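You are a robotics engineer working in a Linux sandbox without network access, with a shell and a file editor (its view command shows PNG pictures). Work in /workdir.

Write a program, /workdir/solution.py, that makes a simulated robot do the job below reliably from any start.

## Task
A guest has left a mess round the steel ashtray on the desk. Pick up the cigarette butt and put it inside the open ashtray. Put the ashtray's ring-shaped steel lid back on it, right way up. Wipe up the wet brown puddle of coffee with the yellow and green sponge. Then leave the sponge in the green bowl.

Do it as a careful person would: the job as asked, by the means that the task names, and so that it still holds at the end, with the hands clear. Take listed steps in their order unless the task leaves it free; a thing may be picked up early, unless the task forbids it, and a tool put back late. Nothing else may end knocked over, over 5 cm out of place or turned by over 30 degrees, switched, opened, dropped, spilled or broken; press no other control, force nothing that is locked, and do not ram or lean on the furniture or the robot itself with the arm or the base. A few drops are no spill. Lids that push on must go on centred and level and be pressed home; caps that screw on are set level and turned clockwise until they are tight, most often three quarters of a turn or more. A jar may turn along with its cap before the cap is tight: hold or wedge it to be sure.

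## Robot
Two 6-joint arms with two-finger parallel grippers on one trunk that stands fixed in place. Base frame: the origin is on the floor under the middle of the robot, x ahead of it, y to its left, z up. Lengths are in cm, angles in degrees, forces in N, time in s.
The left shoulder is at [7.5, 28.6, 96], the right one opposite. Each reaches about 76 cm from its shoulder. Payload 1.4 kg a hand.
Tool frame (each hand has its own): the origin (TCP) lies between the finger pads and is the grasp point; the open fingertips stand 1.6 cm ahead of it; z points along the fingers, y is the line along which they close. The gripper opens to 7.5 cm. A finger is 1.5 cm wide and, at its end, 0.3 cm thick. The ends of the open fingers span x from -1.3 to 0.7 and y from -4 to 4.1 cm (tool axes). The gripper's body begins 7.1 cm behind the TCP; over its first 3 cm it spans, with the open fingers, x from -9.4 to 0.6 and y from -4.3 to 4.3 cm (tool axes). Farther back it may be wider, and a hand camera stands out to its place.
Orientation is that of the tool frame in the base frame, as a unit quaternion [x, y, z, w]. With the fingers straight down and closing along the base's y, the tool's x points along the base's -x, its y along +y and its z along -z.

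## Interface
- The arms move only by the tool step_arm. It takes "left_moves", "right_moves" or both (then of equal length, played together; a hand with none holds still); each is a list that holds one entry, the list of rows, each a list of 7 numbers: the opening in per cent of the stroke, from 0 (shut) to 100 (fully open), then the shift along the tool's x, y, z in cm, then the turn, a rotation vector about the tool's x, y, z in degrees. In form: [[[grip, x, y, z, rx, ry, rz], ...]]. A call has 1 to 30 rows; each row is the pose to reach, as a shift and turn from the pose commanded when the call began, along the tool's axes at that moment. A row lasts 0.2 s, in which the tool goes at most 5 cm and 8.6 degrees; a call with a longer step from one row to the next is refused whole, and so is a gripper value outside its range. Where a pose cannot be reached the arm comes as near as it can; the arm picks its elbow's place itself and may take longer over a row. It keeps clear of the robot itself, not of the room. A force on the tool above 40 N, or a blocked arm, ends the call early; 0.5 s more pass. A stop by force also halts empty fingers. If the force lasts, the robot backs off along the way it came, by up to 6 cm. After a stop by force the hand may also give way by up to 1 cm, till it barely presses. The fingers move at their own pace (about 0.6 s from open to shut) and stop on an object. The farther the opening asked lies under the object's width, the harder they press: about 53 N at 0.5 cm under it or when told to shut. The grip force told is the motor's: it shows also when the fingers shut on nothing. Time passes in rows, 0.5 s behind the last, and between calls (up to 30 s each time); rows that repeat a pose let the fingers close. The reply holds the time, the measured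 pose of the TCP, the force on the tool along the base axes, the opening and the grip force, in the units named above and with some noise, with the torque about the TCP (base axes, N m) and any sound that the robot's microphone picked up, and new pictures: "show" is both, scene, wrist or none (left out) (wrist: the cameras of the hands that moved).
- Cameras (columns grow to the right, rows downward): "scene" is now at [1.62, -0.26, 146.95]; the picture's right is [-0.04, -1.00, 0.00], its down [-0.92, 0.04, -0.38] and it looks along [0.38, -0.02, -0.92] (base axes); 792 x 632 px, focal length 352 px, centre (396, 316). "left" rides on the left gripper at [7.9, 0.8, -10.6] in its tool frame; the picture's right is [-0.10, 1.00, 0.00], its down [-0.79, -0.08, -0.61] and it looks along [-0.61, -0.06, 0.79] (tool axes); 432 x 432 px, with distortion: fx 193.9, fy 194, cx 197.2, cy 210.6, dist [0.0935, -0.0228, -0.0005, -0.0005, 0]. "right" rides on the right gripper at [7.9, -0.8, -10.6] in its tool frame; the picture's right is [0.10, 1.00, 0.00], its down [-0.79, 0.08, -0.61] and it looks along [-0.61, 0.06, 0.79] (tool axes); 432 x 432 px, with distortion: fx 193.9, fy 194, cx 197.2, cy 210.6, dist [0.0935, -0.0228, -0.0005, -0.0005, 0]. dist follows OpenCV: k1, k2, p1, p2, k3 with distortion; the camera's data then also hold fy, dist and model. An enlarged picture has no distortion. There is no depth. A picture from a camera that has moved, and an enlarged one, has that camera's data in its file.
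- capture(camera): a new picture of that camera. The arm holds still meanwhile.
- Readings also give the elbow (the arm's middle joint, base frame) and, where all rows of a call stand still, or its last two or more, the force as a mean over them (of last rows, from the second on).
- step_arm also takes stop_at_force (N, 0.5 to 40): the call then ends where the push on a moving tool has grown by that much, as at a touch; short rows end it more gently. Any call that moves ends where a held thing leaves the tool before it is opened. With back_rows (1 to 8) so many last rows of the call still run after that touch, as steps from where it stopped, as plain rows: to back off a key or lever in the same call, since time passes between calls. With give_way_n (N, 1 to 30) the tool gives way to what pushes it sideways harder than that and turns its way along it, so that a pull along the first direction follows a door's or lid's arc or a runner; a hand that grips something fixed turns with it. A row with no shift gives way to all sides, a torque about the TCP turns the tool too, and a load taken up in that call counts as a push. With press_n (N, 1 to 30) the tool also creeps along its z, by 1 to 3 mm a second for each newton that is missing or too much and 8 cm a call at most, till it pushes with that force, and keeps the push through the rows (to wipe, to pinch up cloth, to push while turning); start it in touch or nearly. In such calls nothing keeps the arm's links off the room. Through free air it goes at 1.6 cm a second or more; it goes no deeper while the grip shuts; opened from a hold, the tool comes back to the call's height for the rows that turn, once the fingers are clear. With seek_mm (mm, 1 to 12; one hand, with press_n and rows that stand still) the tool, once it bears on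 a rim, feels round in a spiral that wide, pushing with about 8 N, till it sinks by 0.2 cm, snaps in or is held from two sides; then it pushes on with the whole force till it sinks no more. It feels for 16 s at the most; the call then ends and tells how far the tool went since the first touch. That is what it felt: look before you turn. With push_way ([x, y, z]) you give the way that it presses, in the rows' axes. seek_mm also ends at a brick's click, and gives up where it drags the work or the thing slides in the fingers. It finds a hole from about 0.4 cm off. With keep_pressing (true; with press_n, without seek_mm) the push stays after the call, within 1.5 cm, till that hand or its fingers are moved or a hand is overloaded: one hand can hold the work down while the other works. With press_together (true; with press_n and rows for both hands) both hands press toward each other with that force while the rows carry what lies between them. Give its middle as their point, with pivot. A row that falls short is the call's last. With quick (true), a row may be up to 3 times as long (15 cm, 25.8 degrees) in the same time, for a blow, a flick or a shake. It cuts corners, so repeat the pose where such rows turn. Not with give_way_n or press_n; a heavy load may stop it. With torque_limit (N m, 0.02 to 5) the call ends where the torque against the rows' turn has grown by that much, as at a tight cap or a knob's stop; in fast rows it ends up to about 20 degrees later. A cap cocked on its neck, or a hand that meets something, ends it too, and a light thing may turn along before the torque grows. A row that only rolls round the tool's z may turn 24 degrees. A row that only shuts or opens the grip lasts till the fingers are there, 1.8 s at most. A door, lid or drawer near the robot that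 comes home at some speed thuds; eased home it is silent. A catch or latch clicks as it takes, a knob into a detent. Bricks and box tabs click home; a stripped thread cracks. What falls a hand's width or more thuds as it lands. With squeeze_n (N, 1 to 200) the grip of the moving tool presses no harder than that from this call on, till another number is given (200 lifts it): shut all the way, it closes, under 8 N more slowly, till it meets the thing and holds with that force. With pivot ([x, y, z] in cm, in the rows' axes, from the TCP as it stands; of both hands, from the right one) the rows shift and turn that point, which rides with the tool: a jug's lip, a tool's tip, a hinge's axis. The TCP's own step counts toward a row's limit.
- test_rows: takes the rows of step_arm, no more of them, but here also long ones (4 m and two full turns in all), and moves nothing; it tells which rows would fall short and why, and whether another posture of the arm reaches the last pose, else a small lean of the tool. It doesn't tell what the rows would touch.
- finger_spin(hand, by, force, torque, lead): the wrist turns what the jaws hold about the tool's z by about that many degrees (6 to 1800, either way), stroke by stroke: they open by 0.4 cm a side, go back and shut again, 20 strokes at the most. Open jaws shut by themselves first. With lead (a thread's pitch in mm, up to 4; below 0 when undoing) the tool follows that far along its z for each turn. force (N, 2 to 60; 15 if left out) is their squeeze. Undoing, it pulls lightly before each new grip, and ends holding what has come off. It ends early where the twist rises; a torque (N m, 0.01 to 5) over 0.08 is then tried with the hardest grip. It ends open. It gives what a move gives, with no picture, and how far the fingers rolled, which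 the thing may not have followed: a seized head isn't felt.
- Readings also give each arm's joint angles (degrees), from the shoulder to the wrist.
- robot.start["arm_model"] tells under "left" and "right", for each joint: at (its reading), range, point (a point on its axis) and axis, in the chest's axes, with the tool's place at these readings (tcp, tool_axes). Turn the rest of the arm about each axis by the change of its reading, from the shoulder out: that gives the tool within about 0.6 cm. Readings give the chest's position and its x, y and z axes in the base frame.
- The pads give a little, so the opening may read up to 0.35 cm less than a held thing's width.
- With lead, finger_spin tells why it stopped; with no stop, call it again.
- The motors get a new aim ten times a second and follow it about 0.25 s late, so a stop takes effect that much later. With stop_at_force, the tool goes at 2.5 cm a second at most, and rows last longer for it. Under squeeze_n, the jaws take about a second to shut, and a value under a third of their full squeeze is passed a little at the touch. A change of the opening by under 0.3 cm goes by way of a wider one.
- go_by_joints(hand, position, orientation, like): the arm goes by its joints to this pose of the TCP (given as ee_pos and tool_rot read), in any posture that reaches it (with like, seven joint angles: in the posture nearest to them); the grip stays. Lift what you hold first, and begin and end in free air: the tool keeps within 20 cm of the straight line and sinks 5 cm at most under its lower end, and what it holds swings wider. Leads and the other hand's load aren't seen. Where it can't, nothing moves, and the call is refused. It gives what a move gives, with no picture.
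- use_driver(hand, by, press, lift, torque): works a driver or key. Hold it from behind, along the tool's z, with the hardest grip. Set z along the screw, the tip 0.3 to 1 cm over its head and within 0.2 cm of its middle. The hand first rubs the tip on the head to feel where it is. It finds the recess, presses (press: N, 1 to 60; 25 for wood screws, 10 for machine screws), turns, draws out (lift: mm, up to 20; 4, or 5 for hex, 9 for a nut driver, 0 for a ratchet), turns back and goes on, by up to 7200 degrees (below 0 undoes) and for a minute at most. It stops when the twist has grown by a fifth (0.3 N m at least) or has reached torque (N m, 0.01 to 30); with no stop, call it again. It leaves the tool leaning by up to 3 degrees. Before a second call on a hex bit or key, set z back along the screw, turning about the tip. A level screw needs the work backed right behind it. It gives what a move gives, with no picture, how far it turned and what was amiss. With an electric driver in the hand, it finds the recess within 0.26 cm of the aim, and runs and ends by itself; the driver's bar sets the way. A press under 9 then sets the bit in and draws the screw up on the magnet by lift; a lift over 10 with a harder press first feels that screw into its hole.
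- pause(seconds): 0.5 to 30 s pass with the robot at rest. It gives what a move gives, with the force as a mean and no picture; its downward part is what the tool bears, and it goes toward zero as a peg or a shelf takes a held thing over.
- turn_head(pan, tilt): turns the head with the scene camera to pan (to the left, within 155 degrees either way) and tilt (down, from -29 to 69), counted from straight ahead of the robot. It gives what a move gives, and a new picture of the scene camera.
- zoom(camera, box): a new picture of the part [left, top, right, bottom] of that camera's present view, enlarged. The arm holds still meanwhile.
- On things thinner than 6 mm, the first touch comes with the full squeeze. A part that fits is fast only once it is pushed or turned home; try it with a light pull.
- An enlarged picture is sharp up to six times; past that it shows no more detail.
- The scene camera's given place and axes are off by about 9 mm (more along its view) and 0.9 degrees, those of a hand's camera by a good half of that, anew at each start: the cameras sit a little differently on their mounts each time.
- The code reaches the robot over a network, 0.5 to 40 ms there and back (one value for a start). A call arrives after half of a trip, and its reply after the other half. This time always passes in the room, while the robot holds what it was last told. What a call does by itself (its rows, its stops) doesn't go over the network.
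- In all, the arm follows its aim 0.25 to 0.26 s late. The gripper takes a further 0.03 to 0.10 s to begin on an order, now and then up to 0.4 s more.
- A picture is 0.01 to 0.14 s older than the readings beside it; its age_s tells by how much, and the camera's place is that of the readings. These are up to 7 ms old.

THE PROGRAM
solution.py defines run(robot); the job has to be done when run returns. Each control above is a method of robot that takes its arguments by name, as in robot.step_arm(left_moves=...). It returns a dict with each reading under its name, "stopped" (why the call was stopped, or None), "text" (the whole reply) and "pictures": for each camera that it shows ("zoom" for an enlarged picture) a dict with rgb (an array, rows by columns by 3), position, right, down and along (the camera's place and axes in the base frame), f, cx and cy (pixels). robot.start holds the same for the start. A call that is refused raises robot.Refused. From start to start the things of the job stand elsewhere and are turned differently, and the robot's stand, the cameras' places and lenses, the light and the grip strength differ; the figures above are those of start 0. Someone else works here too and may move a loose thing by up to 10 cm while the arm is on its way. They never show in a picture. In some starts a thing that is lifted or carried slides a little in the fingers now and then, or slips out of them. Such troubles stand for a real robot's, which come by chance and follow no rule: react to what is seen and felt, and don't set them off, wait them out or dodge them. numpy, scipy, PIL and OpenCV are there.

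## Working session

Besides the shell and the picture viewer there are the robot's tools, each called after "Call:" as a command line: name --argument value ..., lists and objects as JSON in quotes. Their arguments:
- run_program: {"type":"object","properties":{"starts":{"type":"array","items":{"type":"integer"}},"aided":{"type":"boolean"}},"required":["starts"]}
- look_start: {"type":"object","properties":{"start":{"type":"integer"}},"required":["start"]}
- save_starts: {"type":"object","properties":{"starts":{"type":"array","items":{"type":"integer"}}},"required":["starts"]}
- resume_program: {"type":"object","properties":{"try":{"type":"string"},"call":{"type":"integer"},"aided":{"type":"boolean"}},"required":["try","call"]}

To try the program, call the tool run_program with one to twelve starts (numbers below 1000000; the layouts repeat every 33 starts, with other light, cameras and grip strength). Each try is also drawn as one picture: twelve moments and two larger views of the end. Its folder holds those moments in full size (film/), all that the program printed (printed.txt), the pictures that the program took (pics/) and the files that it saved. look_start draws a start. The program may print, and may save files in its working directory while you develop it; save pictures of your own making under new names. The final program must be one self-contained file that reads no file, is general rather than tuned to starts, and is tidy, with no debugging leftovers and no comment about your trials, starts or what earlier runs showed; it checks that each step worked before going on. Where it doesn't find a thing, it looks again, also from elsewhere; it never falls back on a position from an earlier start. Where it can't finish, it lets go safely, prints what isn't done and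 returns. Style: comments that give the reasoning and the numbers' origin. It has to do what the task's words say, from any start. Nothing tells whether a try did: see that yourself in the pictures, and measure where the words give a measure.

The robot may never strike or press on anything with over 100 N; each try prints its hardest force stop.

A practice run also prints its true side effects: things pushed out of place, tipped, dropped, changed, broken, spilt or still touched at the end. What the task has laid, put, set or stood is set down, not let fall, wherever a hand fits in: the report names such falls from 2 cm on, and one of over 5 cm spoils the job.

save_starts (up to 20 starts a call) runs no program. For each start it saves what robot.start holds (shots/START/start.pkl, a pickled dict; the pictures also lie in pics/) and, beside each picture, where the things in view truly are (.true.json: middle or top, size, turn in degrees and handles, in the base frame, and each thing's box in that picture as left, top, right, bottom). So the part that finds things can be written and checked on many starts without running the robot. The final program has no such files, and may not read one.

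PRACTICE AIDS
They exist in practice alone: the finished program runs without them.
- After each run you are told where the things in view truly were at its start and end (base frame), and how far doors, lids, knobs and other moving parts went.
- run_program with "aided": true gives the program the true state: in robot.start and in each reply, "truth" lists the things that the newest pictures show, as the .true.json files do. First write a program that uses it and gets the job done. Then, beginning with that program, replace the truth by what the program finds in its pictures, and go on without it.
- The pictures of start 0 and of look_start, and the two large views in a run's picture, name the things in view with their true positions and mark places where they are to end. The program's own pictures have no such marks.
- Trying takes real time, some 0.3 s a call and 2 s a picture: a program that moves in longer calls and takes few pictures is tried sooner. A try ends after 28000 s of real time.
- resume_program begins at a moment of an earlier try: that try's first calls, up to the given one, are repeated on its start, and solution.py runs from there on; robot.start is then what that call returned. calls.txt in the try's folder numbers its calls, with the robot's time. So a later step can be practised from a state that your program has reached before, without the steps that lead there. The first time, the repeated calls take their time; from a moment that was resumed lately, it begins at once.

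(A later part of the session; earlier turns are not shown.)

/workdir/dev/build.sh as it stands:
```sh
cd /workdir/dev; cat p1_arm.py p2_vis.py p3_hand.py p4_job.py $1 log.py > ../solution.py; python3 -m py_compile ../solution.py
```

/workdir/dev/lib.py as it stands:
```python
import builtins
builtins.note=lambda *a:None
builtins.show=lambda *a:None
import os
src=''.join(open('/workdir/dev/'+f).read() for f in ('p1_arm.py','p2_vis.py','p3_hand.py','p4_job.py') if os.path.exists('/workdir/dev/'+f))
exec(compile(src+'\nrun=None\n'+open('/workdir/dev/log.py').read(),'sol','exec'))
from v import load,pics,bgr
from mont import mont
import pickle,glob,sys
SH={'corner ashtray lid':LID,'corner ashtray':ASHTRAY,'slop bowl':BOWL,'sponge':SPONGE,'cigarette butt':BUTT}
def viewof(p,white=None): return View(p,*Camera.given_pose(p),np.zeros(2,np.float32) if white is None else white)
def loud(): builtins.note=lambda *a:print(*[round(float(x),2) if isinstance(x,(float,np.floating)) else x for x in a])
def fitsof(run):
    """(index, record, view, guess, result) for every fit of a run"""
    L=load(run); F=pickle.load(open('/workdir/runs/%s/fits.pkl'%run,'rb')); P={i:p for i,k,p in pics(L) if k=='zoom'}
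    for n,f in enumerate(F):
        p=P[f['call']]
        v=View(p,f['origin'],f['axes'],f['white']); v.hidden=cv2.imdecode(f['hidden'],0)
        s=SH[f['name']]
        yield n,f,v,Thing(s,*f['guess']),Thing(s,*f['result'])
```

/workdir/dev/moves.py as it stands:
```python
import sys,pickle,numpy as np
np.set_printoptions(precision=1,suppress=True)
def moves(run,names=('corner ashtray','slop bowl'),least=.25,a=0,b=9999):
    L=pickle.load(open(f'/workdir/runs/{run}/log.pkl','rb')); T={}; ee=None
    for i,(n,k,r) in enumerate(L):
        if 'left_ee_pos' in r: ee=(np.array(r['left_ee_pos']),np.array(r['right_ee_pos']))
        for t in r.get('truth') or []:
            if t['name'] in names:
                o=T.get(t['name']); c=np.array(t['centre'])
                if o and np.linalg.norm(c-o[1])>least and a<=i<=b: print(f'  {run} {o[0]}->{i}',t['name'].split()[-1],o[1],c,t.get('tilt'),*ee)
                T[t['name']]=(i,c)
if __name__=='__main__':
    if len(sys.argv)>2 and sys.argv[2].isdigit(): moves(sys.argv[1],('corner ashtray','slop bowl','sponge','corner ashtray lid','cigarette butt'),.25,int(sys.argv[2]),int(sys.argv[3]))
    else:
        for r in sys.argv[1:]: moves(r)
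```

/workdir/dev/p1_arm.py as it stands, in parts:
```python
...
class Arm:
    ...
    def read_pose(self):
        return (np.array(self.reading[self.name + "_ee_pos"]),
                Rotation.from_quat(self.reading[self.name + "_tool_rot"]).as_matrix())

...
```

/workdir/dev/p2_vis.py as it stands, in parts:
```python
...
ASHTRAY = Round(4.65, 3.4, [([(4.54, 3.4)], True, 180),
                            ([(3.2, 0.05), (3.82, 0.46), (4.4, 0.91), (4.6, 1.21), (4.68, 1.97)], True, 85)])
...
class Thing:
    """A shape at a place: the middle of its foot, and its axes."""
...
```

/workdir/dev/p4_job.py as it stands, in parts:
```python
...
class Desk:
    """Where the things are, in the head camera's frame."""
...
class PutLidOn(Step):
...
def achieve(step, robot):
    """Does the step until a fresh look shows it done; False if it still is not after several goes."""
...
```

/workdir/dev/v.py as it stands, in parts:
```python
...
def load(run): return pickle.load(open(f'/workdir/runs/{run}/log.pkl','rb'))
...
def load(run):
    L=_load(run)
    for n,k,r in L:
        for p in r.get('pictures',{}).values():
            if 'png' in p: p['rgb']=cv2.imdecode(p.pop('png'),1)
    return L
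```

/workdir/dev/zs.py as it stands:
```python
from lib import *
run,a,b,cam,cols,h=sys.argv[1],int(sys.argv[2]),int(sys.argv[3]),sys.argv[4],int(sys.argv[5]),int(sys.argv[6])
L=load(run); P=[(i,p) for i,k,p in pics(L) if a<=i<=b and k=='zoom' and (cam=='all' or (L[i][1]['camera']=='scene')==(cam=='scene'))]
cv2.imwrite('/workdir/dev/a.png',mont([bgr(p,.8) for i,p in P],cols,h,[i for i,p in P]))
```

```bash
cd /workdir/dev; cat > x_lid.py <<'E'


def run(robot):
    import pickle
    now = robot.start
    s = pickle.load(open('/workdir/runs/012_start4/log.pkl','rb'))[0][2]
    for p in s['pictures'].values(): p['rgb']=cv2.imdecode(p.pop('png'),1)
    robot.start = s
    desk = Desk(robot)
    desk.head.advance = -0.06
    desk.things[ASHTRAY] = Thing(ASHTRAY, [62.0, 0, 75])
    for h in desk.hands:
        h.parked = True; h.reading = robot.pause(seconds=0.5); h.command = h.read_pose()
        h.reading = robot.go_by_joints(hand=h.name, position=(h.position+[0,0,1]).tolist(), orientation=h.reading[h.name+'_tool_rot']); h.command=(h.command[0]+[0,0,1],h.command[1])
    print(achieve(PutLidOn(desk), robot))
E
sh build.sh x_lid.py
```

```text
(no output)
```

Call:
resume_program --try "012_start4" --call 100 --aided true

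```text
start 4: the program ran to its end; ended at 361 s after 176 calls; force stops 0; side effects: sponge was laid on the spill, not wiped over it; picture: runs/013_start4/film.png
truly, at the start (base frame, cm): cigarette butt middle [50.3, -5.5, 75.4], turned 47.0 degrees; corner ashtray middle [59.8, -0.3, 76.7], turned -29.0 degrees; corner ashtray lid middle [37.2, 8.3, 75.7], turned 172.0 degrees; sponge middle [40.2, 34.1, 76.6]; slop bowl middle [58.2, 24.5, 78.5], turned -27.0 degrees; yellow flask middle [3.7, -50.7, 82.8], turned 180.0 degrees; right desk drawer middle [48.4, -31.2, 64.1], slid to 0.0 (shut 0.0, open 29.0); middle desk drawer middle [48.0, 8.5, 63.8], slid to 0.0 (shut 0.0, open 29.0)
truly, at the end (base frame, cm): cigarette butt middle [61.0, 0.7, 75.8], turned 25.0 degrees; corner ashtray middle [59.7, -0.3, 76.7], turned -30.0 degrees; corner ashtray lid middle [59.7, -0.3, 78.3], turned -166.0 degrees; sponge middle [40.2, 34.1, 76.6]; slop bowl middle [58.2, 24.5, 78.5], turned -27.0 degrees; flask cap middle [3.7, -50.7, 92.6], turned 180.0 degrees; yellow flask middle [3.7, -50.7, 82.8], turned 180.0 degrees; lid middle [-2.4, -60.9, 84.0], turned -130.0 degrees; crumpled tissue middle [1.4, -58.4, 73.9], its own corners [[-0.3, -54.6, 76.3], [3.9, -54.4, 73.8], [4.9, -60.7, 75.7], [1.1, -61.8, 77.2]], 55% lying open; talc bottle middle [-2.4, -60.9, 78.3], turned -130.0 degrees; right desk drawer middle [48.4, -31.2, 64.1], slid to 0.0 (shut 0.0, open 29.0); black case lid middle [-3.8, -65.9, 80.8], turned to -0.0 degrees (shut 0.0, open 120.0)
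truly, parts that move: right desk drawer slides from 0 (shut) to 290 (open) mm: 0 at the start, 0 to 0 on the way, 0 at the end; middle desk drawer slides from 0 (shut) to 290 (open) mm: 0 at the start, 0 to 0 on the way, 0 at the end; socket switch turns from -7 (shut) to 7 (open) degrees: -7 at the start, -7 to -7 on the way, -7 at the end; black case lid turns from 0 (shut) to 120 (open) degrees: -0 at the start, -0 to -0 on the way, -0 at the end
True
```

```bash
cd /workdir/dev; cat > g.sh <<'E'
for r in "$@"; do echo "== $r"; grep 'TROUBLE\|STOP\|plan\|film\|stowed\|in?\|down\|Error\|cpu\|PRINT' /workdir/runs/$r/notes.txt | cut -c1-130; done
E
grep -v 'lower\|bowl head\|sponge head\| tip' ../runs/013_start4/notes.txt | cut -c1-150; sh build.sh
```

```text
8   fit 1 lid head [62.38 -4.95 73.91] n [-7.41 -8.51] d [ 0.38 -0.45 -1.09] s 0.38 true [57.7, -4.9, 77.9] 26
9   fit 2 lid head [44.9  35.86 74.09] n [1.43 0.37] d [ 0.75  0.46 -0.91] s 0.19 true [57.7, -4.9, 77.9] 26
10   fit 3 lid head [60.64 -4.28 76.47] n [-11.15 -22.5 ] d [-1.36  0.22  1.47] s 0.66 true [57.7, -4.9, 77.9] 26
11   fit 4 ashtray head [41.21 33.9  78.  ] n [-3.  -1.3] d [-1.54 -1.15  3.  ] s 0.3 true [59.8, -0.3, 76.7] 0
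12   fit 5 ashtray head [41.17 31.78 77.09] n [-8.51 14.4 ] d [-1.58 -3.27  2.09] s 0.32 true [59.8, -0.3, 76.7] 0
13 lid on? [-1.96 -4.23  2.21] 25.99
13 cost 1.95
13 plan lid right [0.45 3.5  1.6 ] [ 24.95  50.27  96.1  -12.76 -16.44  50.77]
18 mount right [-0.51 -0.05  0.52 -0.07 -0.03  0.49] [ 0.62 -0.79 -0.12  0.11 -0.65  0.48  0.13  0.23]
20   fit 7 lid hand [57.97 -3.75 78.56] n [-11.59 -25.81] d [-2.07  0.48  1.35] s 0.58 true [57.7, -4.9, 77.9] 26
20 sight [57.91 -4.19 78.32] shift [-2.12  0.04  1.11] sag [-3.15  2.03 -0.25]
22   fit 8 lid hand [57.81 -4.46 78.46] n [-11.89 -22.73] d [-0.1  -0.27  0.13] s 0.61 true [57.7, -4.9, 77.9] 26
22 sight [57.77 -4.47 78.4 ] shift [-2.26 -0.24  1.19] sag [-3.11  2.84 -0.1 ]
29   fit 9 lid hand [57.95 -4.34 78.35] n [ -9.3  -23.31] d [ 0.17  0.13 -0.05] s 0.48 true [58.0, -5.0, 77.9] 26
29 sight [57.95 -4.34 78.35] shift [-2.04 -0.13  1.14] sag [-3.11  2.84 -0.1 ]
29 lid off [ 0.22  0.45 -0.56]
29 TROUBLE the fingers did not get round the lid's ring
37   fit 11 lid head [62.55 -5.06 74.11] n [ -6.95 -10.83] d [ 0.55 -0.21 -0.89] s 0.38 true [58.0, -5.0, 77.9] 26
38   fit 12 lid head [44.95 35.84 73.97] n [1.03 2.15] d [ 0.8   0.44 -1.03] s 0.19 true [58.0, -5.0, 77.9] 26
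39   fit 13 lid head [60.94 -4.43 76.4 ] n [ -9.61 -23.19] d [-1.06  0.42  1.4 ] s 0.65 true [58.0, -5.0, 77.9] 26
40   fit 14 ashtray head [41.15 33.7  78.02] n [-2.85  1.3 ] d [-1.6  -1.35  3.02] s 0.3 true [59.8, -0.3, 76.7] 0
41   fit 15 ashtray head [40.22 31.4  78.16] n [-2.78 12.41] d [-2.53 -3.65  3.16] s 0.31 true [59.8, -0.3, 76.7] 0
42 lid on? [-1.72 -4.37  2.21] 25.98
42 cost 1.75
42 plan lid right [0.45 3.5  1.6 ] [ 24.22  50.64  94.19  -9.96 -14.84  51.1 ]
44   fit 17 lid hand [58.35 -3.81 78.52] n [-10.14 -26.44] d [0.11 0.69 0.17] s 0.61 true [58.0, -5.0, 77.9] 26
44 sight [58.27 -4.34 78.26] shift [-2.01  0.03  1.05] sag [-3.05  2.11 -0.18]
46   fit 18 lid hand [58.12 -4.62 78.37] n [-10.14 -23.46] d [-0.15 -0.28  0.11] s 0.63 true [58.0, -5.0, 77.9] 26
46 sight [58.09 -4.62 78.33] shift [-2.19 -0.26  1.11] sag [-3.13  2.73 -0.07]
53   fit 19 lid hand [58.12 -4.45 78.27] n [ -8.45 -23.49] d [ 0.04  0.18 -0.06] s 0.5 true [58.2, -5.1, 77.8] 26
53 sight [58.12 -4.45 78.27] shift [-2.13 -0.09  1.05] sag [-3.13  2.73 -0.07]
53 lid off [ 0.16  0.43 -0.59]
53 TROUBLE the fingers did not get round the lid's ring
61   fit 21 lid head [61.51 -5.1  75.51] n [ -5.55 -12.49] d [-0.84 -0.25  0.51] s 0.37 true [58.2, -5.1, 77.8] 26
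62   fit 22 lid head [45.02 35.91 73.86] n [0.67 2.23] d [ 0.87  0.51 -1.14] s 0.18 true [58.2, -5.1, 77.8] 26
63   fit 23 lid head [61.34 -4.56 76.09] n [ -8.88 -23.11] d [-1.01  0.29  1.09] s 0.65 true [58.2, -5.1, 77.8] 26
64   fit 24 ashtray head [41.07 33.56 78.  ] n [-2.08  2.23] d [-1.68 -1.49  3.  ] s 0.3 true [59.8, -0.3, 76.7] 0
65   fit 25 ashtray head [41.11 33.79 77.98] n [-1.82  0.05] d [-1.64 -1.26  2.98] s 0.3 true [59.8, -0.3, 76.7] 0
66 lid on? [-1.55 -4.48  2.18] 25.6
66 cost 1.63
66 plan lid right [0.45 3.5  1.6 ] [ 23.94  50.95  92.91  -8.21 -14.46  51.07]
68   fit 27 lid hand [58.45 -3.89 78.51] n [ -9.14 -26.87] d [0.13 0.68 0.27] s 0.6 true [58.2, -5.1, 77.8] 26
68 sight [58.41 -4.48 78.23] shift [-2.04 -0.    1.05] sag [-3.67  2.08 -0.25]
70   fit 28 lid hand [58.3  -4.77 78.3 ] n [ -9.44 -23.22] d [-0.11 -0.29  0.07] s 0.62 true [58.2, -5.1, 77.8] 26
70 sight [58.27 -4.78 78.26] shift [-2.19 -0.29  1.08] sag [-3.58  2.66 -0.12]
78   fit 29 lid hand [58.33 -4.52 78.27] n [ -7.46 -23.45] d [0.07 0.26 0.  ] s 0.5 true [58.4, -5.2, 77.9] 26
78 sight [58.33 -4.52 78.27] shift [-2.08 -0.04  1.09] sag [-3.58  2.66 -0.12]
78 lid off [ 0.03  0.38 -0.6 ]
78 TROUBLE the fingers did not get round the lid's ring
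86   fit 31 lid head [61.99 -4.66 75.61] n [ -7.12 -22.48] d [-0.71  0.54  0.61] s 0.4 true [58.4, -5.2, 77.9] 26
87   fit 32 lid head [42.17 36.49 74.44] n [1.09 6.77] d [ 0.47  0.04 -0.56] s 0.16 true [58.4, -5.2, 77.9] 26
88   fit 33 lid head [61.43 -4.59 76.28] n [ -7.55 -23.93] d [-1.27  0.61  1.28] s 0.65 true [58.4, -5.2, 77.9] 26
89   fit 34 ashtray head [40.91 33.31 78.25] n [-2.03  4.22] d [-1.84 -1.74  3.25] s 0.31 true [59.8, -0.3, 76.7] 0
90   fit 35 ashtray head [41.74 32.13 76.24] n [-9.22 14.56] d [-1.01 -2.92  1.24] s 0.31 true [59.8, -0.3, 76.7] 0
91 lid on? [-1.33 -4.52  2.21] 25.98
91 cost 1.71
91 plan lid right [0.45 3.5  1.6 ] [ 23.32  51.4   91.13  -5.91 -12.9   51.4 ]
93   fit 37 lid hand [58.74 -3.95 78.46] n [ -8.98 -27.42] d [0.15 0.61 0.16] s 0.61 true [58.4, -5.2, 77.9] 26
93 sight [58.51 -4.52 78.14] shift [-2.17  0.    0.93] sag [-3.01  3.02  0.07]
95   fit 38 lid hand [58.47 -4.8  78.31] n [ -7.29 -23.69] d [-0.04 -0.29  0.17] s 0.63 true [58.4, -5.2, 77.9] 26
95 sight [58.48 -4.79 78.34] shift [-2.19 -0.27  1.13] sag [-2.87  2.66  0.02]
103   fit 39 lid hand [58.71 -4.62 78.26] n [ -5.45 -24.34] d [ 0.23  0.17 -0.08] s 0.5 true [58.7, -5.3, 77.9] 26
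103 sight [58.71 -4.62 78.26] shift [-1.91 -0.11  1.05] sag [-2.87  2.66  0.02]
103 lid off [ 0.15  0.41 -0.58]
103 TROUBLE the fingers did not get round the lid's ring
111   fit 41 lid head [62.24 -5.32 75.26] n [-5.64 -5.66] d [-0.46 -0.12  0.26] s 0.31 true [58.7, -5.3, 77.9] 26
112   fit 42 lid head [65.26  0.06 73.  ] n [-8.27 -0.05] d [ 1.51  0.01 -2.  ] s 0.25 true [58.7, -5.3, 77.9] 26
113   fit 43 lid head [43.83 35.75 74.86] n [ 0.52 -2.64] d [-0.32  0.35 -0.14] s 0.17 true [58.7, -5.3, 77.9] 26
114   fit 44 lid head [61.61 -4.7  76.4 ] n [ -6.44 -24.76] d [-1.09  0.5   1.4 ] s 0.64 true [58.7, -5.3, 77.9] 26
115   fit 45 ashtray head [41.23 33.82 78.  ] n [-3.49  0.13] d [-1.52 -1.23  3.  ] s 0.29 true [59.8, -0.3, 76.7] 0
116   fit 46 ashtray head [40.59 32.38 77.01] n [11.5   1.08] d [-2.16 -2.67  2.01] s 0.3 true [59.8, -0.3, 76.7] 0
117 lid on? [-1.09 -4.64  2.25] 26.52
117 cost 1.61
117 plan lid right [0.45 3.5  1.6 ] [ 22.66  51.84  89.56  -3.98 -11.41  51.72]
119   fit 48 lid hand [58.99 -4.09 78.49] n [ -6.4  -27.41] d [-0.01  0.66  0.19] s 0.6 true [58.7, -5.3, 77.9] 26
119 sight [59.   -4.51 78.3 ] shift [-1.91  0.13  1.04] sag [-2.72  1.22 -0.17]
121   fit 49 lid hand [58.92 -4.88 78.39] n [ -6.73 -24.81] d [-0.07 -0.37  0.09] s 0.62 true [58.7, -5.3, 77.9] 26
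121 sight [58.91 -4.88 78.37] shift [-2.   -0.24  1.11] sag [-2.66  1.52 -0.1 ]
130   fit 50 lid hand [58.99 -4.68 78.32] n [ -5.09 -24.95] d [ 0.08  0.2  -0.05] s 0.51 true [59.0, -5.4, 77.9] 26
130 sight [58.99 -4.68 78.32] shift [-1.88 -0.04  1.07] sag [-2.66  1.52 -0.1 ]
130 lid off [ 0.04  0.38 -0.52]
131 take 3.33 [56.98 -8.26 78.61] [-4.11 -1.98  3.76]
133   fit 51 lid hand [59.01 -5.16 79.78] n [ -6.21 -25.17] d [ 0.18 -0.39  0.09] s 0.55 true [58.9, -5.8, 79.1] 26
133 load [0.6  3.32 1.92] [-0.66 -0.01 -0.75] 3.33
140   fit 53 ashtray head [61.74  0.07 75.27] n [ 0.02 -0.6 ] d [-0.26  0.02  0.27] s 0.77 true [59.8, -0.3, 76.7] 0
141 cost 0.01
144   fit 55 lid hand [60.29  0.03 83.15] n [-1.48 -0.88] d [ 0.27  0.24 -0.09] s 0.43 true [60.0, -0.9, 83.0] 1
144 load [0.4  3.41 2.23] [-0.64 -0.01 -0.77] 3.32
145   fit 56 lid head [62.48 -0.6  81.93] n [ 0.07 -0.74] d [ 0.31 -0.68 -0.16] s 0.58 true [60.0, -0.9, 83.0] 1
145 offset [ 0.37 -0.66  7.09] was [0.2  0.04 7.09]
147   fit 57 ashtray hand [59.89  0.25 76.09] n [-1.79 -0.35] d [ 0.01 -0.41  0.02] s 0.63 true [59.8, -0.3, 76.7] 0
147 sight [59.89  0.25 76.09] shift [-2.19  0.2   1.09] sag [-2.66  1.52 -0.1 ]
148   fit 58 ashtray head [61.95  0.03 74.98] n [ 0.24 -0.04] d [-0.02 -0.01 -0.02] s 0.72 true [59.8, -0.3, 76.7] 0
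149   fit 59 lid head [61.94 -0.21 81.5 ] n [1.47 0.49] d [-0.03 -0.43 -0.08] s 0.54 true [59.5, -0.5, 82.5] 2
149 offset [-0.07 -0.23  6.58] was [0.   0.19 6.58]
151   fit 60 lid hand [59.55  0.3  80.13] n [0.2  0.57] d [-0.17 -0.18  0.07] s 0.56 true [59.5, -0.5, 80.0] 2
151 load [0.53 3.32 2.03] [-0.64 -0.01 -0.77] 3.32
152   fit 61 lid head [61.92 -0.11 78.82] n [1.11 1.24] d [ 0.24  0.2  -0.22] s 0.52 true [59.4, -0.5, 79.9] 2
152 offset [-0.22 -0.11  4.04] was [-0.3  -0.35  4.04]
159   fit 62 lid head [61.97  0.08 78.48] n [0.52 0.54] d [ 0.07  0.11 -0.31] s 0.54 true [59.5, -0.3, 79.5] 1
159 offset [-0.26  0.06  3.79] was [-0.07 -0.06  3.79]
163   fit 63 lid head [62.12  0.15 78.65] n [ 1.13 -0.32] d [ 0.23  0.17 -0.16] s 0.54 true [59.7, -0.2, 79.7] 1
163 offset [0.04 0.11 3.81] was [-0.09 -0.05  3.81]
164 down [-0.09  0.08 -0.01] [1.85 1.02 1.19]
165 down [ 0.06  0.11 -0.09] [-6.48 -2.97  2.41]
173   fit 65 lid head [63.3   0.04 76.06] n [-0.94  0.03] d [-1.15 -0.01  1.06] s 0.7 true [59.7, -0.3, 78.3] 0
174   fit 66 ashtray head [40.86 33.21 78.36] n [-2.64  4.95] d [-1.89 -1.84  3.36] s 0.31 true [59.7, -0.3, 76.7] 0
175   fit 67 ashtray head [40.62 32.23 76.79] n [11.5   3.35] d [-2.13 -2.82  1.79] s 0.31 true [59.7, -0.3, 76.7] 0
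176 lid on? [0.   0.   2.55] 0.0
176 PRINT True
176 cpu 57.92
```

Call:
run_program --starts '[4,9,11,13,14,15]' --aided true

```text
start 4: the program ran to its end; ended at 285 s after 196 calls; force stops 0; side effects: none; picture: runs/014_start4/film.png
truly, at the start (base frame, cm): cigarette butt middle [50.3, -5.5, 75.4], turned 47.0 degrees; corner ashtray middle [59.8, -0.3, 76.7], turned -29.0 degrees; corner ashtray lid middle [37.2, 8.3, 75.7], turned 172.0 degrees; sponge middle [40.2, 34.1, 76.6]; slop bowl middle [58.2, 24.5, 78.5], turned -27.0 degrees; yellow flask middle [3.7, -50.7, 82.8], turned 180.0 degrees; right desk drawer middle [48.4, -31.2, 64.1], slid to 0.0 (shut 0.0, open 29.0); middle desk drawer middle [48.0, 8.5, 63.8], slid to 0.0 (shut 0.0, open 29.0)
truly, at the end (base frame, cm): cigarette butt middle [60.3, 0.4, 75.8], turned 24.0 degrees; corner ashtray middle [59.8, -0.4, 76.7], turned -29.0 degrees; corner ashtray lid middle [59.8, -0.4, 78.3], turned 155.0 degrees; sponge middle [58.3, 24.5, 80.3]; slop bowl middle [58.3, 24.6, 78.5], turned -27.0 degrees; yellow flask middle [3.7, -50.7, 82.8], turned 180.0 degrees; lid middle [-2.4, -60.9, 84.0], turned -130.0 degrees; crumpled tissue middle [1.4, -58.4, 73.9], its own corners [[-0.3, -54.6, 76.3], [3.9, -54.4, 73.8], [4.9, -60.7, 75.7], [1.1, -61.8, 77.2]], 55% lying open; talc bottle middle [-2.4, -60.9, 78.3], turned -130.0 degrees; right desk drawer middle [48.4, -31.2, 64.1], slid to 0.0 (shut 0.0, open 29.0); black case lid middle [-3.8, -65.9, 80.8], turned to -0.0 degrees (shut 0.0, open 120.0)
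truly, parts that move: right desk drawer slides from 0 (shut) to 290 (open) mm: 0 at the start, 0 to 0 on the way, 0 at the end; middle desk drawer slides from 0 (shut) to 290 (open) mm: 0 at the start, 0 to 0 on the way, 0 at the end; black case lid turns from 0 (shut) to 120 (open) degrees: -0 at the start, -0 to -0 on the way, -0 at the end; socket switch turns from -7 (shut) to 7 (open) degrees: -7 at the start, -7 to -7 on the way, -7 at the end; left desk drawer slides from 0 (shut) to 290 (open) mm: 0 at the start, 0 to 0 on the way, 0 at the end; surface cleaner bottle trigger turns from 0 (shut) to 20 (open) degrees: -0 at the start, -0 to -0 on the way, -0 at the end

start 9: the program ran to its end; ended at 572 s after 414 calls; force stops 0; side effects: ashtray was pushed out of place; picture: runs/014_start9/film.png
truly, at the start (base frame, cm): cigarette butt middle [40.6, -28.0, 75.4], turned -125.0 degrees; corner ashtray middle [62.8, -12.3, 76.7], turned 91.0 degrees; corner ashtray lid middle [44.2, 4.9, 75.7], turned -32.0 degrees; sponge middle [41.8, 26.8, 76.6]; slop bowl middle [67.7, 28.3, 78.7], turned 100.0 degrees; flask cap middle [13.7, -55.7, 92.6], turned 180.0 degrees; yellow flask middle [13.7, -55.7, 82.8], turned 180.0 degrees; lid middle [7.6, -65.9, 84.0], turned -130.0 degrees; crumpled tissue middle [11.4, -63.4, 73.9], its own corners [[9.7, -59.6, 76.3], [13.9, -59.4, 73.8], [14.9, -65.7, 75.7], [11.1, -66.8, 77.2]], 55% lying open; talc bottle middle [7.6, -65.9, 78.3], turned -130.0 degrees; black case lid middle [6.2, -70.9, 80.8], turned to -0.0 degrees (shut 0.0, open 120.0); black flip-top case middle [6.2, -70.9, 75.7], turned 180.0 degrees
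truly, at the end (base frame, cm): cigarette butt middle [46.8, -9.9, 75.8], turned -157.0 degrees; corner ashtray middle [47.4, -9.8, 76.7], turned 72.0 degrees; corner ashtray lid middle [47.4, -9.8, 78.3], turned -54.0 degrees; sponge middle [67.6, 28.4, 81.1]; slop bowl middle [67.8, 28.3, 78.7], turned 100.0 degrees; flask cap middle [13.7, -55.7, 92.6], turned 180.0 degrees; yellow flask middle [13.7, -55.7, 82.8], turned 180.0 degrees; talc bottle middle [7.6, -65.9, 78.3], turned -130.0 degrees
truly, parts that move: black case lid turns from 0 (shut) to 120 (open) degrees: -0 at the start, -0 to -0 on the way, -0 at the end; right desk drawer slides from 0 (shut) to 290 (open) mm: 0 at the start, 0 to 0 on the way, 0 at the end; middle desk drawer slides from 0 (shut) to 290 (open) mm: 0 at the start, 0 to 0 on the way, 0 at the end; socket switch turns from -7 (shut) to 7 (open) degrees: -7 at the start, -7 to -7 on the way, -7 at the end; left desk drawer slides from 0 (shut) to 290 (open) mm: 0 at the start, 0 to 0 on the way, 0 at the end; surface cleaner bottle trigger turns from 0 (shut) to 20 (open) degrees: -0 at the start, -0 to -0 on the way, -0 at the end

start 11: the program ran to its end; ended at 534 s after 356 calls; force stops 0; side effects: none; picture: runs/014_start11/film.png
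truly, at the start (base frame, cm): cigarette butt middle [40.8, -18.2, 75.4], turned -110.0 degrees; corner ashtray middle [52.9, -11.6, 76.7], turned -120.0 degrees; corner ashtray lid middle [39.6, 11.2, 75.7], turned -117.0 degrees; sponge middle [42.1, 32.7, 76.6]; slop bowl middle [67.3, 28.5, 78.7], turned 158.0 degrees
truly, at the end (base frame, cm): cigarette butt middle [55.2, -11.3, 75.8], turned -169.0 degrees; corner ashtray middle [56.8, -11.7, 76.7], turned -125.0 degrees; corner ashtray lid middle [51.6, -38.4, 75.7], turned 177.0 degrees; sponge middle [67.2, 28.5, 80.8]; slop bowl middle [67.3, 28.5, 78.7], turned 158.0 degrees; flask cap middle [8.7, -50.7, 92.6], turned 180.0 degrees; yellow flask middle [8.7, -50.7, 82.8], turned 180.0 degrees
truly, parts that move: right desk drawer slides from 0 (shut) to 290 (open) mm: 0 at the start, 0 to 0 on the way, 0 at the end; socket switch turns from -7 (shut) to 7 (open) degrees: -7 at the start, -7 to -7 on the way, -7 at the end; middle desk drawer slides from 0 (shut) to 290 (open) mm: 0 at the start, 0 to 0 on the way, 0 at the end; black case lid turns from 0 (shut) to 120 (open) degrees: -0 at the start, -0 to -0 on the way, -0 at the end; left desk drawer slides from 0 (shut) to 290 (open) mm: 0 at the start, 0 to 0 on the way, 0 at the end; surface cleaner bottle trigger turns from 0 (shut) to 20 (open) degrees: -0 at the start, -0 to -0 on the way, -0 at the end
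Not done: the lid is not on the ashtray

start 13: the program ran to its end; ended at 959 s after 818 calls; force stops 0; side effects: sponge was laid on the spill, not wiped over it; picture: runs/014_start13/film.png
truly, at the start (base frame, cm): cigarette butt middle [48.7, -24.5, 75.4], turned 30.0 degrees; corner ashtray middle [60.3, -5.8, 76.7], turned 138.0 degrees; corner ashtray lid middle [34.7, -1.6, 75.7], turned -165.0 degrees; sponge middle [41.6, 27.1, 76.6]; slop bowl middle [57.4, 31.2, 78.7], turned 169.0 degrees; yellow flask middle [3.7, -55.7, 82.8], turned -180.0 degrees; middle desk drawer middle [48.0, 3.5, 63.8], slid to 0.0 (shut 0.0, open 29.0); right desk drawer middle [48.4, -36.2, 64.1], slid to 0.0 (shut 0.0, open 29.0)
truly, at the end (base frame, cm): cigarette butt middle [60.1, -5.0, 75.8], turned 24.0 degrees; corner ashtray middle [60.2, -5.8, 76.7], turned 138.0 degrees; corner ashtray lid middle [60.2, -5.8, 78.3], turned -176.0 degrees; sponge middle [41.6, 27.1, 76.6]; slop bowl middle [57.4, 31.2, 78.7], turned 169.0 degrees; yellow flask middle [3.7, -55.7, 82.8], turned -180.0 degrees; right desk drawer middle [48.4, -36.2, 64.1], slid to 0.0 (shut 0.0, open 29.0)
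truly, parts that move: middle desk drawer slides from 0 (shut) to 290 (open) mm: 0 at the start, 0 to 0 on the way, 0 at the end; right desk drawer slides from 0 (shut) to 290 (open) mm: 0 at the start, 0 to 0 on the way, 0 at the end; socket switch turns from -7 (shut) to 7 (open) degrees: -7 at the start, -7 to -7 on the way, -7 at the end; left desk drawer slides from 0 (shut) to 290 (open) mm: 0 at the start, 0 to 0 on the way, 0 at the end; kettle switch turns from 0 (shut) to 14 (open) degrees: 0 at the start, 0 to 0 on the way, 0 at the end
Not done: the coffee is not wiped up
Not done: the sponge is not in the bowl

start 14: the program ran to its end; ended at 316 s after 214 calls; force stops 0; side effects: none; picture: runs/014_start14/film.png
truly, at the start (base frame, cm): cigarette butt middle [44.9, -19.0, 75.4], turned -91.0 degrees; corner ashtray middle [57.5, -11.0, 76.7], turned 99.0 degrees; corner ashtray lid middle [41.3, -6.0, 75.7], turned 167.0 degrees; sponge middle [39.6, 18.6, 76.6]; slop bowl middle [60.9, 23.6, 78.7], turned 9.0 degrees; flask cap middle [3.7, -55.7, 92.6], turned 180.0 degrees; yellow flask middle [3.7, -55.7, 82.8], turned 180.0 degrees; crumpled tissue middle [1.4, -63.4, 73.9], its own corners [[-0.3, -59.6, 76.3], [3.9, -59.4, 73.8], [4.9, -65.7, 75.7], [1.1, -66.8, 77.2]], 55% lying open; talc bottle middle [-2.4, -65.9, 78.3], turned -130.0 degrees; middle desk drawer middle [48.0, 3.5, 63.8], slid to 0.0 (shut 0.0, open 29.0); right desk drawer middle [48.4, -36.2, 64.1], slid to 0.0 (shut 0.0, open 29.0)
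truly, at the end (base frame, cm): cigarette butt middle [57.1, -7.9, 75.8], turned -163.0 degrees; corner ashtray middle [57.8, -8.2, 76.7], turned 79.0 degrees; corner ashtray lid middle [57.8, -8.2, 78.3], turned 160.0 degrees; sponge middle [60.9, 23.5, 80.5]; slop bowl middle [60.9, 23.6, 78.7], turned 9.0 degrees; yellow flask middle [3.7, -55.7, 82.8], turned 180.0 degrees; crumpled tissue middle [1.4, -63.4, 73.9], its own corners [[-0.3, -59.6, 76.3], [3.9, -59.4, 73.8], [4.9, -65.7, 75.7], [1.1, -66.8, 77.2]], 55% lying open; right desk drawer middle [48.4, -36.2, 64.1], slid to 0.0 (shut 0.0, open 29.0); talc bottle middle [-2.4, -65.9, 78.3], turned -130.0 degrees
truly, parts that move: middle desk drawer slides from 0 (shut) to 290 (open) mm: 0 at the start, 0 to 0 on the way, 0 at the end; right desk drawer slides from 0 (shut) to 290 (open) mm: 0 at the start, 0 to 0 on the way, 0 at the end; socket switch turns from -7 (shut) to 7 (open) degrees: -7 at the start, -7 to -7 on the way, -7 at the end; left desk drawer slides from 0 (shut) to 290 (open) mm: 0 at the start, 0 to 0 on the way, 0 at the end; kettle switch turns from 0 (shut) to 14 (open) degrees: 0 at the start, 0 to 0 on the way, 0 at the end; surface cleaner bottle trigger turns from 0 (shut) to 20 (open) degrees: -0 at the start, -0 to -0 on the way, -0 at the end

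start 15: the program ran to its end; ended at 309 s after 216 calls; force stops 0; side effects: none; picture: runs/014_start15/film.png
truly, at the start (base frame, cm): cigarette butt middle [32.7, -37.1, 75.4], turned 178.0 degrees; corner ashtray middle [52.0, -11.8, 76.7], turned 2.0 degrees; corner ashtray lid middle [35.5, 1.1, 75.7], turned 12.0 degrees; sponge middle [36.0, 12.5, 76.6]; slop bowl middle [59.9, 16.9, 78.7], turned 165.0 degrees; middle desk drawer middle [48.0, -1.5, 63.8], slid to 0.0 (shut 0.0, open 29.0)
truly, at the end (base frame, cm): cigarette butt middle [51.5, -12.3, 75.8], turned -155.0 degrees; corner ashtray middle [51.9, -12.2, 76.7], turned 6.0 degrees; corner ashtray lid middle [51.9, -12.4, 78.3], turned -12.0 degrees; sponge middle [59.9, 16.9, 80.5]; slop bowl middle [60.0, 16.9, 78.7], turned 165.0 degrees; yellow flask middle [3.7, -60.7, 82.8], turned 180.0 degrees; right desk drawer middle [48.4, -41.2, 64.1], slid to 0.0 (shut 0.0, open 29.0)
truly, parts that move: middle desk drawer slides from 0 (shut) to 290 (open) mm: 0 at the start, 0 to 0 on the way, 0 at the end; right desk drawer slides from 0 (shut) to 290 (open) mm: 0 at the start, 0 to 0 on the way, 0 at the end; socket switch turns from -7 (shut) to 7 (open) degrees: -7 at the start, -7 to -7 on the way, -7 at the end; left desk drawer slides from 0 (shut) to 290 (open) mm: 0 at the start, 0 to 0 on the way, 0 at the end; surface cleaner bottle trigger turns from 0 (shut) to 20 (open) degrees: -0 at the start, -0 to -0 on the way, -0 at the end; kettle switch turns from 0 (shut) to 14 (open) degrees: 0 at the start, 0 to 0 on the way, 0 at the end
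```

```bash
cd /workdir/dev; python3 moves.py 014_start9 014_start11 014_start14 014_start15 | cut -c1-130 | head -40; F='lower\|bowl head\|sponge head\| tip\|butt?\|lid head\|cost'; echo; grep -v "$F" ../runs/014_start9/notes.txt | awk '$1>=33 && $1<=75' | cut -c1-150; echo; grep 'TROUBLE' ../runs/014_start11/notes.txt | head -12;  grep 'TROUBLE\|mount\| tip' ../runs/014_start13/notes.txt | head -24 | cut -c1-150
```

```text
  014_start9 38->39 ashtray [ 62.8 -12.3  76.7] [61.9 -8.1 76.7] 0 [20.7 40.5 98.2] [ 62.5 -12.1  81.7]
  014_start9 55->56 ashtray [61.9 -8.1 76.7] [61.9 -4.5 76.7] 0 [20.7 40.5 98.2] [62.  -7.6 82.2]
  014_start9 72->73 ashtray [61.9 -4.5 76.7] [61.4 -0.5 76.7] 0 [20.7 40.5 98.2] [61.4 -4.  82. ]
  014_start9 75->76 ashtray [61.4 -0.5 76.7] [61.9  3.4 76.7] 0 [20.7 40.5 98.2] [61.8 -0.3 81.3]
  014_start9 80->81 ashtray [61.9  3.4 76.7] [62.1  3.6 76.7] 0 [20.7 40.5 98.2] [62.1 -0.1 81.2]
  014_start9 125->126 ashtray [62.5  3.6 76.7] [62.2  3.3 76.7] 0 [20.7 40.5 98.2] [63.  -1.1 79.1]
  014_start9 141->142 ashtray [63.   3.6 76.8] [62.1  3.1 80.4] 2 [20.7 40.5 98.2] [63.1  0.1 82.5]
  014_start9 142->143 ashtray [62.1  3.1 80.4] [62.3  2.7 81.4] 3 [20.7 40.5 98.2] [64.6 -0.1 83.4]
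  014_start9 145->146 ashtray [62.3  2.7 81.4] [61.9  2.5 81.2] 2 [20.7 40.5 98.2] [64.3 -0.2 83.3]
  014_start9 146->147 ashtray [61.9  2.5 81.2] [ 48.9 -29.2  81.9] 1 [20.8 40.5 98.2] [ 48.2 -33.6  83.4]
  014_start9 147->148 ashtray [ 48.9 -29.2  81.9] [ 48.9 -29.2  79.9] 1 [20.8 40.5 98.2] [ 48.2 -33.6  81.4]
  014_start9 157->158 ashtray [ 48.9 -29.2  79.8] [ 48.7 -29.2  82.7] 0 [20.8 40.5 98.2] [ 48.1 -33.6  84.3]
  014_start9 158->159 ashtray [ 48.7 -29.2  82.7] [ 51.6 -29.8  84.3] 36 [20.8 40.5 98.2] [ 51.8 -34.3  84.8]
  014_start9 162->163 ashtray [ 51.6 -29.8  84.3] [47.1 -9.9 82.4] 1 [20.8 40.5 98.2] [ 48.2 -13.1  84.1]
  014_start9 163->164 ashtray [47.1 -9.9 82.4] [47.1 -9.8 79.6] 1 [20.8 40.5 98.2] [ 48.2 -13.2  81.2]
  014_start9 170->171 ashtray [47.1 -9.8 79.6] [46.9 -9.9 82.5] 1 [20.8 40.5 98.2] [ 48.1 -13.4  84.2]
  014_start9 171->172 ashtray [46.9 -9.9 82.5] [ 50.2 -10.2  83.8] 32 [20.8 40.5 98.2] [ 52.2 -13.4  84.5]
  014_start9 175->176 ashtray [ 50.2 -10.2  83.8] [ 50.3 -10.2  84.1] 32 [20.8 40.5 98.2] [ 52.4 -13.4  84.9]
  014_start9 176->177 ashtray [ 50.3 -10.2  84.1] [ 48.8 -29.1  82.7] 1 [20.8 40.5 98.2] [ 48.2 -33.6  84.3]
  014_start9 177->178 ashtray [ 48.8 -29.1  82.7] [ 48.9 -29.2  79.9] 1 [20.8 40.5 98.2] [ 48.2 -33.7  81.3]
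  014_start9 187->188 ashtray [ 48.8 -29.2  79.8] [ 48.7 -29.2  82.8] 1 [20.8 40.5 98.2] [ 48.1 -33.6  84.4]
  014_start9 188->189 ashtray [ 48.7 -29.2  82.8] [ 50.6 -29.2  84.4] 36 [20.8 40.5 98.2] [ 50.9 -33.7  84.8]
  014_start9 192->193 ashtray [ 50.6 -29.2  84.4] [47.2 -9.9 82.4] 1 [20.8 40.5 98.2] [ 48.4 -13.2  84. ]
  014_start9 193->194 ashtray [47.2 -9.9 82.4] [47.3 -9.9 79.6] 1 [20.8 40.5 98.2] [ 48.4 -13.1  81.2]
  014_start9 194->195 ashtray [47.3 -9.9 79.6] [ 47. -10.  79.] 1 [20.8 40.5 98.2] [ 48.1 -13.3  80.6]
  014_start9 196->197 ashtray [ 47.  -10.   78.8] [ 46.9 -10.   78.4] 1 [20.8 40.5 98.2] [ 48.  -13.3  80. ]
  014_start9 197->198 ashtray [ 46.9 -10.   78.4] [ 47.  -10.   78.1] 1 [20.8 40.5 98.2] [ 48.1 -13.3  79.7]
  014_start9 200->201 ashtray [47.1 -9.9 77.8] [47.1 -9.9 77.4] 1 [20.8 40.5 98.2] [ 48.2 -13.2  79. ]
  014_start9 201->202 ashtray [47.1 -9.9 77.4] [47.1 -9.9 76.9] 1 [20.8 40.5 98.2] [ 48.2 -13.2  78.5]
  014_start11 132->133 ashtray [ 53.  -11.7  76.7] [ 53.9 -12.1  76.7] 0 [20.9 40.5 98.1] [ 50.  -12.2  79.5]
  014_start11 157->158 ashtray [ 53.9 -12.1  76.7] [ 54.2 -12.3  76.7] 0 [20.9 40.5 98.1] [ 49.6 -13.1  79.3]
  014_start11 185->186 ashtray [ 54.5 -12.3  76.7] [ 55.2 -12.4  76.7] 0 [20.9 40.5 98.1] [ 51.5 -12.4  79.6]
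  014_start11 216->217 ashtray [ 56.3 -12.5  76.7] [ 56.7 -12.7  76.7] 0 [20.9 40.5 98.1] [ 51.9 -13.6  79.1]
  014_start11 247->248 ashtray [ 56.6 -12.6  76.8] [ 56.7 -11.9  76.7] 0 [20.9 40.5 98.1] [ 57.8 -15.8  79.8]
  014_start11 248->249 ashtray [ 56.7 -11.9  76.7] [ 56.9 -11.7  76.8] 2 [20.9 40.5 98.1] [ 57.9 -15.9  79.8]
  014_start14 39->40 ashtray [ 57.5 -11.   76.7] [57.8 -8.2 76.7] 0 [20.7 40.6 97.9] [ 57.3 -11.6  80.8]
  014_start15 150->151 ashtray [ 52.  -11.8  76.7] [ 51.9 -12.1  76.7] 0 [47.  -4.3 78.1] [ 22.7 -36.   97.9]

33 sight [ 40.93 -27.19  75.01] shift [-0.43  2.06  0.01] sag [ 0.  0. -0.]
33 butt off [-0.23 -0.05  0.  ] 0.16 -0.18
34 take 0.63 [ 41.83 -26.98  76.57] [-1.98 -0.54  3.82]
37   fit 8 ashtray hand [ 63.67 -11.56  76.04] n [-4.58 -1.65] d [0.56 0.4  1.04] s 0.66 true [62.8, -12.3, 76.7] 0
37 sight [ 63.09 -11.76  75.96] shift [-0.45  2.25  0.96] sag [-0.73  4.82 -0.  ]
40   fit 9 ashtray hand [ 62.74 -10.69  75.83] n [-0.46  1.09] d [-0.35  1.07 -0.13] s 0.08 true [61.9, -8.1, 76.7] 0
41   fit 10 ashtray hand [61.52 -7.7  76.48] n [-0.2   1.11] d [-1.57  4.06  0.53] s 0.62 true [61.9, -8.1, 76.7] 0
41 sight [61.52 -7.7  76.48] shift [-2.03  6.38  1.48] sag [-0.73  4.82 -0.  ]
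41 TROUBLE a thing seems to have been moved
50   fit 13 ashtray head [62.53 -9.71 75.21] n [-0.25  0.13] d [-0.17  0.04  0.21] s 0.77 true [61.9, -8.1, 76.7] 0
54   fit 15 ashtray hand [62.19 -7.36 76.01] n [-0.1   0.13] d [-0.06  0.13  0.06] s 0.71 true [61.9, -8.1, 76.7] 0
54 sight [62.17 -7.34 76.03] shift [-0.52  2.39  1.03] sag [-0.58  4.88  0.01]
57   fit 16 ashtray hand [62.31 -7.1  76.13] n [-0.44  1.12] d [0.13 0.24 0.1 ] s 0.11 true [61.9, -4.5, 76.7] 0
58   fit 17 ashtray hand [61.98 -3.6  76.08] n [0.67 0.52] d [-0.2   3.74  0.05] s 0.62 true [61.9, -4.5, 76.7] 0
58 sight [61.98 -3.6  76.08] shift [-0.68  6.16  1.08] sag [-0.58  4.88  0.01]
58 TROUBLE a thing seems to have been moved
67   fit 20 ashtray head [62.37 -6.09 75.37] n [-0.2 -0.2] d [-0.33  0.16  0.37] s 0.76 true [61.9, -4.5, 76.7] 0
71   fit 22 ashtray hand [61.96 -3.61 76.2 ] n [ 0.1  -0.32] d [-0.19  0.13  0.17] s 0.7 true [61.9, -4.5, 76.7] 0
71 sight [61.97 -3.66 76.17] shift [-0.7   2.47  1.17] sag [-0.91  4.89 -0.01]
74   fit 23 ashtray hand [61.03 -3.05 76.64] n [0.98 2.21] d [-0.94  0.6   0.48] s 0.09 true [61.4, -0.5, 76.7] 0
75   fit 24 ashtray hand [61.45  0.47 76.26] n [0.28 0.59] d [-0.53  4.13  0.1 ] s 0.58 true [61.4, -0.5, 76.7] 0
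75 sight [61.45  0.47 76.26] shift [-1.21  6.64  1.26] sag [-0.91  4.89 -0.01]

60 TROUBLE a thing seems to have been moved
86 TROUBLE stopped in row 14 (right hand): the held thing left the tool; the commanded pose is now the measured one
108 TROUBLE the fingers did not get round the lid's ring
134 TROUBLE stopped in row 6 (right hand): the held thing left the tool; the commanded pose is now the measured one
161 TROUBLE stopped in row 5 (right hand): the held thing left the tool; the commanded pose is now the measured one
189 TROUBLE stopped in row 5 (right hand): the held thing left the tool; the commanded pose is now the measured one
248 TROUBLE stopped in row 5 (right hand): the held thing left the tool; the commanded pose is now the measured one
18    tip 56 0.27 17.76 137.48
18    tip 60 0.29 20.04 147.41
20    tip 77 0.21 23.08 151.04
20    tip 81 0.24 21.63 155.79
20 mount right [-0.44 -0.1   0.58  0.    0.01 -0.39] [ 0.29 -0.06 -0.12 -0.39 -0.28  0.49  0.09 -0.06]
64 TROUBLE a thing seems to have been moved
123    tip 41 0.31 16.34 115.0
123    tip 70 0.25 21.15 100.26
125    tip 98 0.23 20.43 141.05
125    tip 97 0.21 24.33 127.68
128    tip 71 0.21 18.09 44.58
128    tip 70 0.25 22.66 99.46
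130    tip 17 0.13 17.55 126.77
130    tip 96 0.21 21.02 111.83
133    tip 71 0.68 16.33 118.28
133    tip 71 0.26 23.48 111.36
135    tip 97 0.32 14.99 121.25
135    tip 96 0.21 19.0 111.88
138    tip 65 0.83 24.8 140.82
138    tip 71 0.25 18.48 117.39
140    tip 99 0.32 24.59 137.7
140    tip 99 0.2 19.33 116.23
143    tip 0 0.46 23.1 120.86
143    tip 71 0.34 17.82 96.04
```

```bash
cd /workdir/dev; F='lower\|bowl head\|sponge head\| tip\|butt?\|cost'; grep -v "$F" ../runs/014_start9/notes.txt | awk '$1>=126 && $1<=146' | cut -c1-150; echo; grep -v "$F" ../runs/014_start11/notes.txt | awk '$1>=78 && $1<=135' | cut -c1-150; python3 zs.py 014_start13 120 146 hand 5 300
```

```text
140 sight [64.52  0.97 76.77] shift [0.01 4.4  1.77] sag [0. 0. 0.]
140 butt off [0.18 0.52 0.  ] 0.47 -6.51
141 take 0.65 [64.05  0.7  78.59] [-7.07 -4.29  3.92]
144   fit 33 ashtray hand [64.15  6.95 79.62] n [6.49 4.86] d [1.17 0.62 2.85] s 0.52 true [62.3, 2.7, 81.4] 3
144 sight [64.55  7.25 80.21] shift [1.58 5.31 5.21] sag [ 1.38 -8.02  0.  ]
144 TROUBLE a thing seems to have been moved

81   fit 22 lid hand [44.9   5.93 74.94] n [-0.21 -0.61] d [-0.08  0.08 -0.01] s 0.56 true [44.6, 5.8, 75.7] 0
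81 sight [44.9   5.93 74.94] shift [ 0.97  0.65 -0.06] sag [ 0.4  -1.92 -0.01]
81 lid off [ 0.07  0.18 -0.18]
82 take 3.31 [47.13  3.16 76.79] [-0.77 -0.31  1.91]
84   fit 23 lid hand [45.24  6.11 76.31] n [ 4.1  -2.74] d [0.62 0.4  0.16] s 0.54 true [44.9, 5.9, 77.1] 5
84 load [-0.14  3.46  1.87] [-0.35 -0.08 -0.93] 3.25
86 STOP stopped in row 14 (right hand): the held thing left the tool; the commanded pose is now th 0.33 0.1 [ 0.5 -0.5  1.1]
86 TROUBLE stopped in row 14 (right hand): the held thing left the tool; the commanded pose is now the measured one
94   fit 25 lid head [ 47.66 -10.96  77.2 ] n [-18.43   6.85] d [-0.34  0.19  2.2 ] s 0.5 true [48.1, -10.3, 77.9] 26
95   fit 26 lid head [42.64 31.41 75.71] n [-4.11 -0.34] d [-0.11 -0.14  0.71] s 0.2 true [48.1, -10.3, 77.9] 26
96   fit 27 lid head [ 47.92 -11.02  76.85] n [-22.24   8.91] d [-0.08  0.13  1.85] s 0.71 true [48.1, -10.3, 77.9] 26
97   fit 28 ashtray head [42.76 32.07 74.19] n [ 1.36 -4.79] d [ 0.36 -0.18 -0.81] s 0.32 true [52.9, -11.6, 76.7] 0
98   fit 29 ashtray head [41.69 32.09 76.07] n [  5.56 -14.25] d [-0.71 -0.16  1.07] s 0.29 true [52.9, -11.6, 76.7] 0
99 lid on? [-4.28  1.3   2.11] 24.71
99 plan lid right [0.45 3.5  1.6 ] [ 27.32  34.45 109.64   1.1   -8.79 -30.71]
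101   fit 31 lid hand [ 48.71 -10.46  76.85] n [-24.48   8.17] d [-0.01 -0.13 -0.2 ] s 0.61 true [48.1, -10.3, 77.9] 26
101 sight [ 48.33 -10.55  76.91] shift [ 0.57  0.42 -0.2 ] sag [ 0.29  2.5  -0.33]
103   fit 32 lid hand [ 48.5  -10.29  76.78] n [-21.73   9.26] d [ 0.17  0.27 -0.13] s 0.6 true [48.1, -10.3, 77.9] 26
103 sight [ 48.55 -10.25  76.79] shift [ 0.8   0.72 -0.33] sag [ 0.39  1.88 -0.21]
108   fit 33 lid hand [ 48.79 -10.38  76.86] n [-21.89   8.23] d [ 0.24 -0.13  0.08] s 0.57 true [48.1, -10.3, 77.9] 26
108 sight [ 48.79 -10.38  76.86] shift [ 1.05  0.58 -0.24] sag [ 0.39  1.88 -0.21]
108 lid off [ 0.88 -0.2  -0.08]
108 TROUBLE the fingers did not get round the lid's ring
116   fit 35 lid head [ 47.69 -10.96  77.15] n [-18.5    6.63] d [-0.31  0.19  2.15] s 0.51 true [48.1, -10.3, 77.9] 26
117   fit 36 lid head [42.93 32.5  75.05] n [ 5.81 -0.21] d [-0.17  0.95  0.05] s 0.18 true [48.1, -10.3, 77.9] 26
118   fit 37 lid head [ 47.84 -11.01  76.96] n [-21.59   9.67] d [-0.16  0.14  1.96] s 0.7 true [48.1, -10.3, 77.9] 26
119   fit 38 ashtray head [42.7  32.   74.32] n [ 1.49 -4.63] d [ 0.3  -0.25 -0.68] s 0.33 true [52.9, -11.6, 76.7] 0
120   fit 39 ashtray head [43.84 32.65 72.58] n [-3.08 -4.65] d [ 1.44  0.4  -2.42] s 0.31 true [52.9, -11.6, 76.7] 0
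121 lid on? [-4.27  1.28  2.09] 24.39
121 plan lid right [0.45 3.5  1.6 ] [ 27.48  34.97 108.37   2.8   -9.3  -30.59]
123   fit 41 lid hand [ 48.71 -10.44  76.86] n [-24.31   8.06] d [-0.1  -0.02  0.01] s 0.6 true [48.1, -10.3, 77.9] 26
123 sight [ 48.27 -10.66  76.91] shift [ 0.51  0.34 -0.18] sag [-0.35  3.28 -0.56]
125   fit 42 lid hand [ 48.54 -10.44  76.8 ] n [-20.36   9.72] d [ 0.27  0.22 -0.11] s 0.59 true [48.1, -10.3, 77.9] 26
125 sight [ 48.66 -10.44  76.8 ] shift [ 0.9   0.56 -0.29] sag [-0.86  2.05 -0.46]
132   fit 43 lid hand [ 48.86 -10.38  76.77] n [-22.19  10.04] d [ 0.2   0.06 -0.03] s 0.55 true [48.2, -10.2, 77.9] 26
132 sight [ 48.86 -10.38  76.77] shift [ 1.08  0.63 -0.32] sag [-0.86  2.05 -0.46]
132 lid off [ 0.66 -0.06  0.1 ]
133 take 3.32 [ 49.99 -12.19  79.46] [-0.92 -0.31  1.6 ]
134 STOP stopped in row 6 (right hand): the held thing left the tool; the commanded pose is now the 0.24 0.2 [ 0.83  0.33 -2.99]
134 TROUBLE stopped in row 6 (right hand): the held thing left the tool; the commanded pose is now the measured one
```

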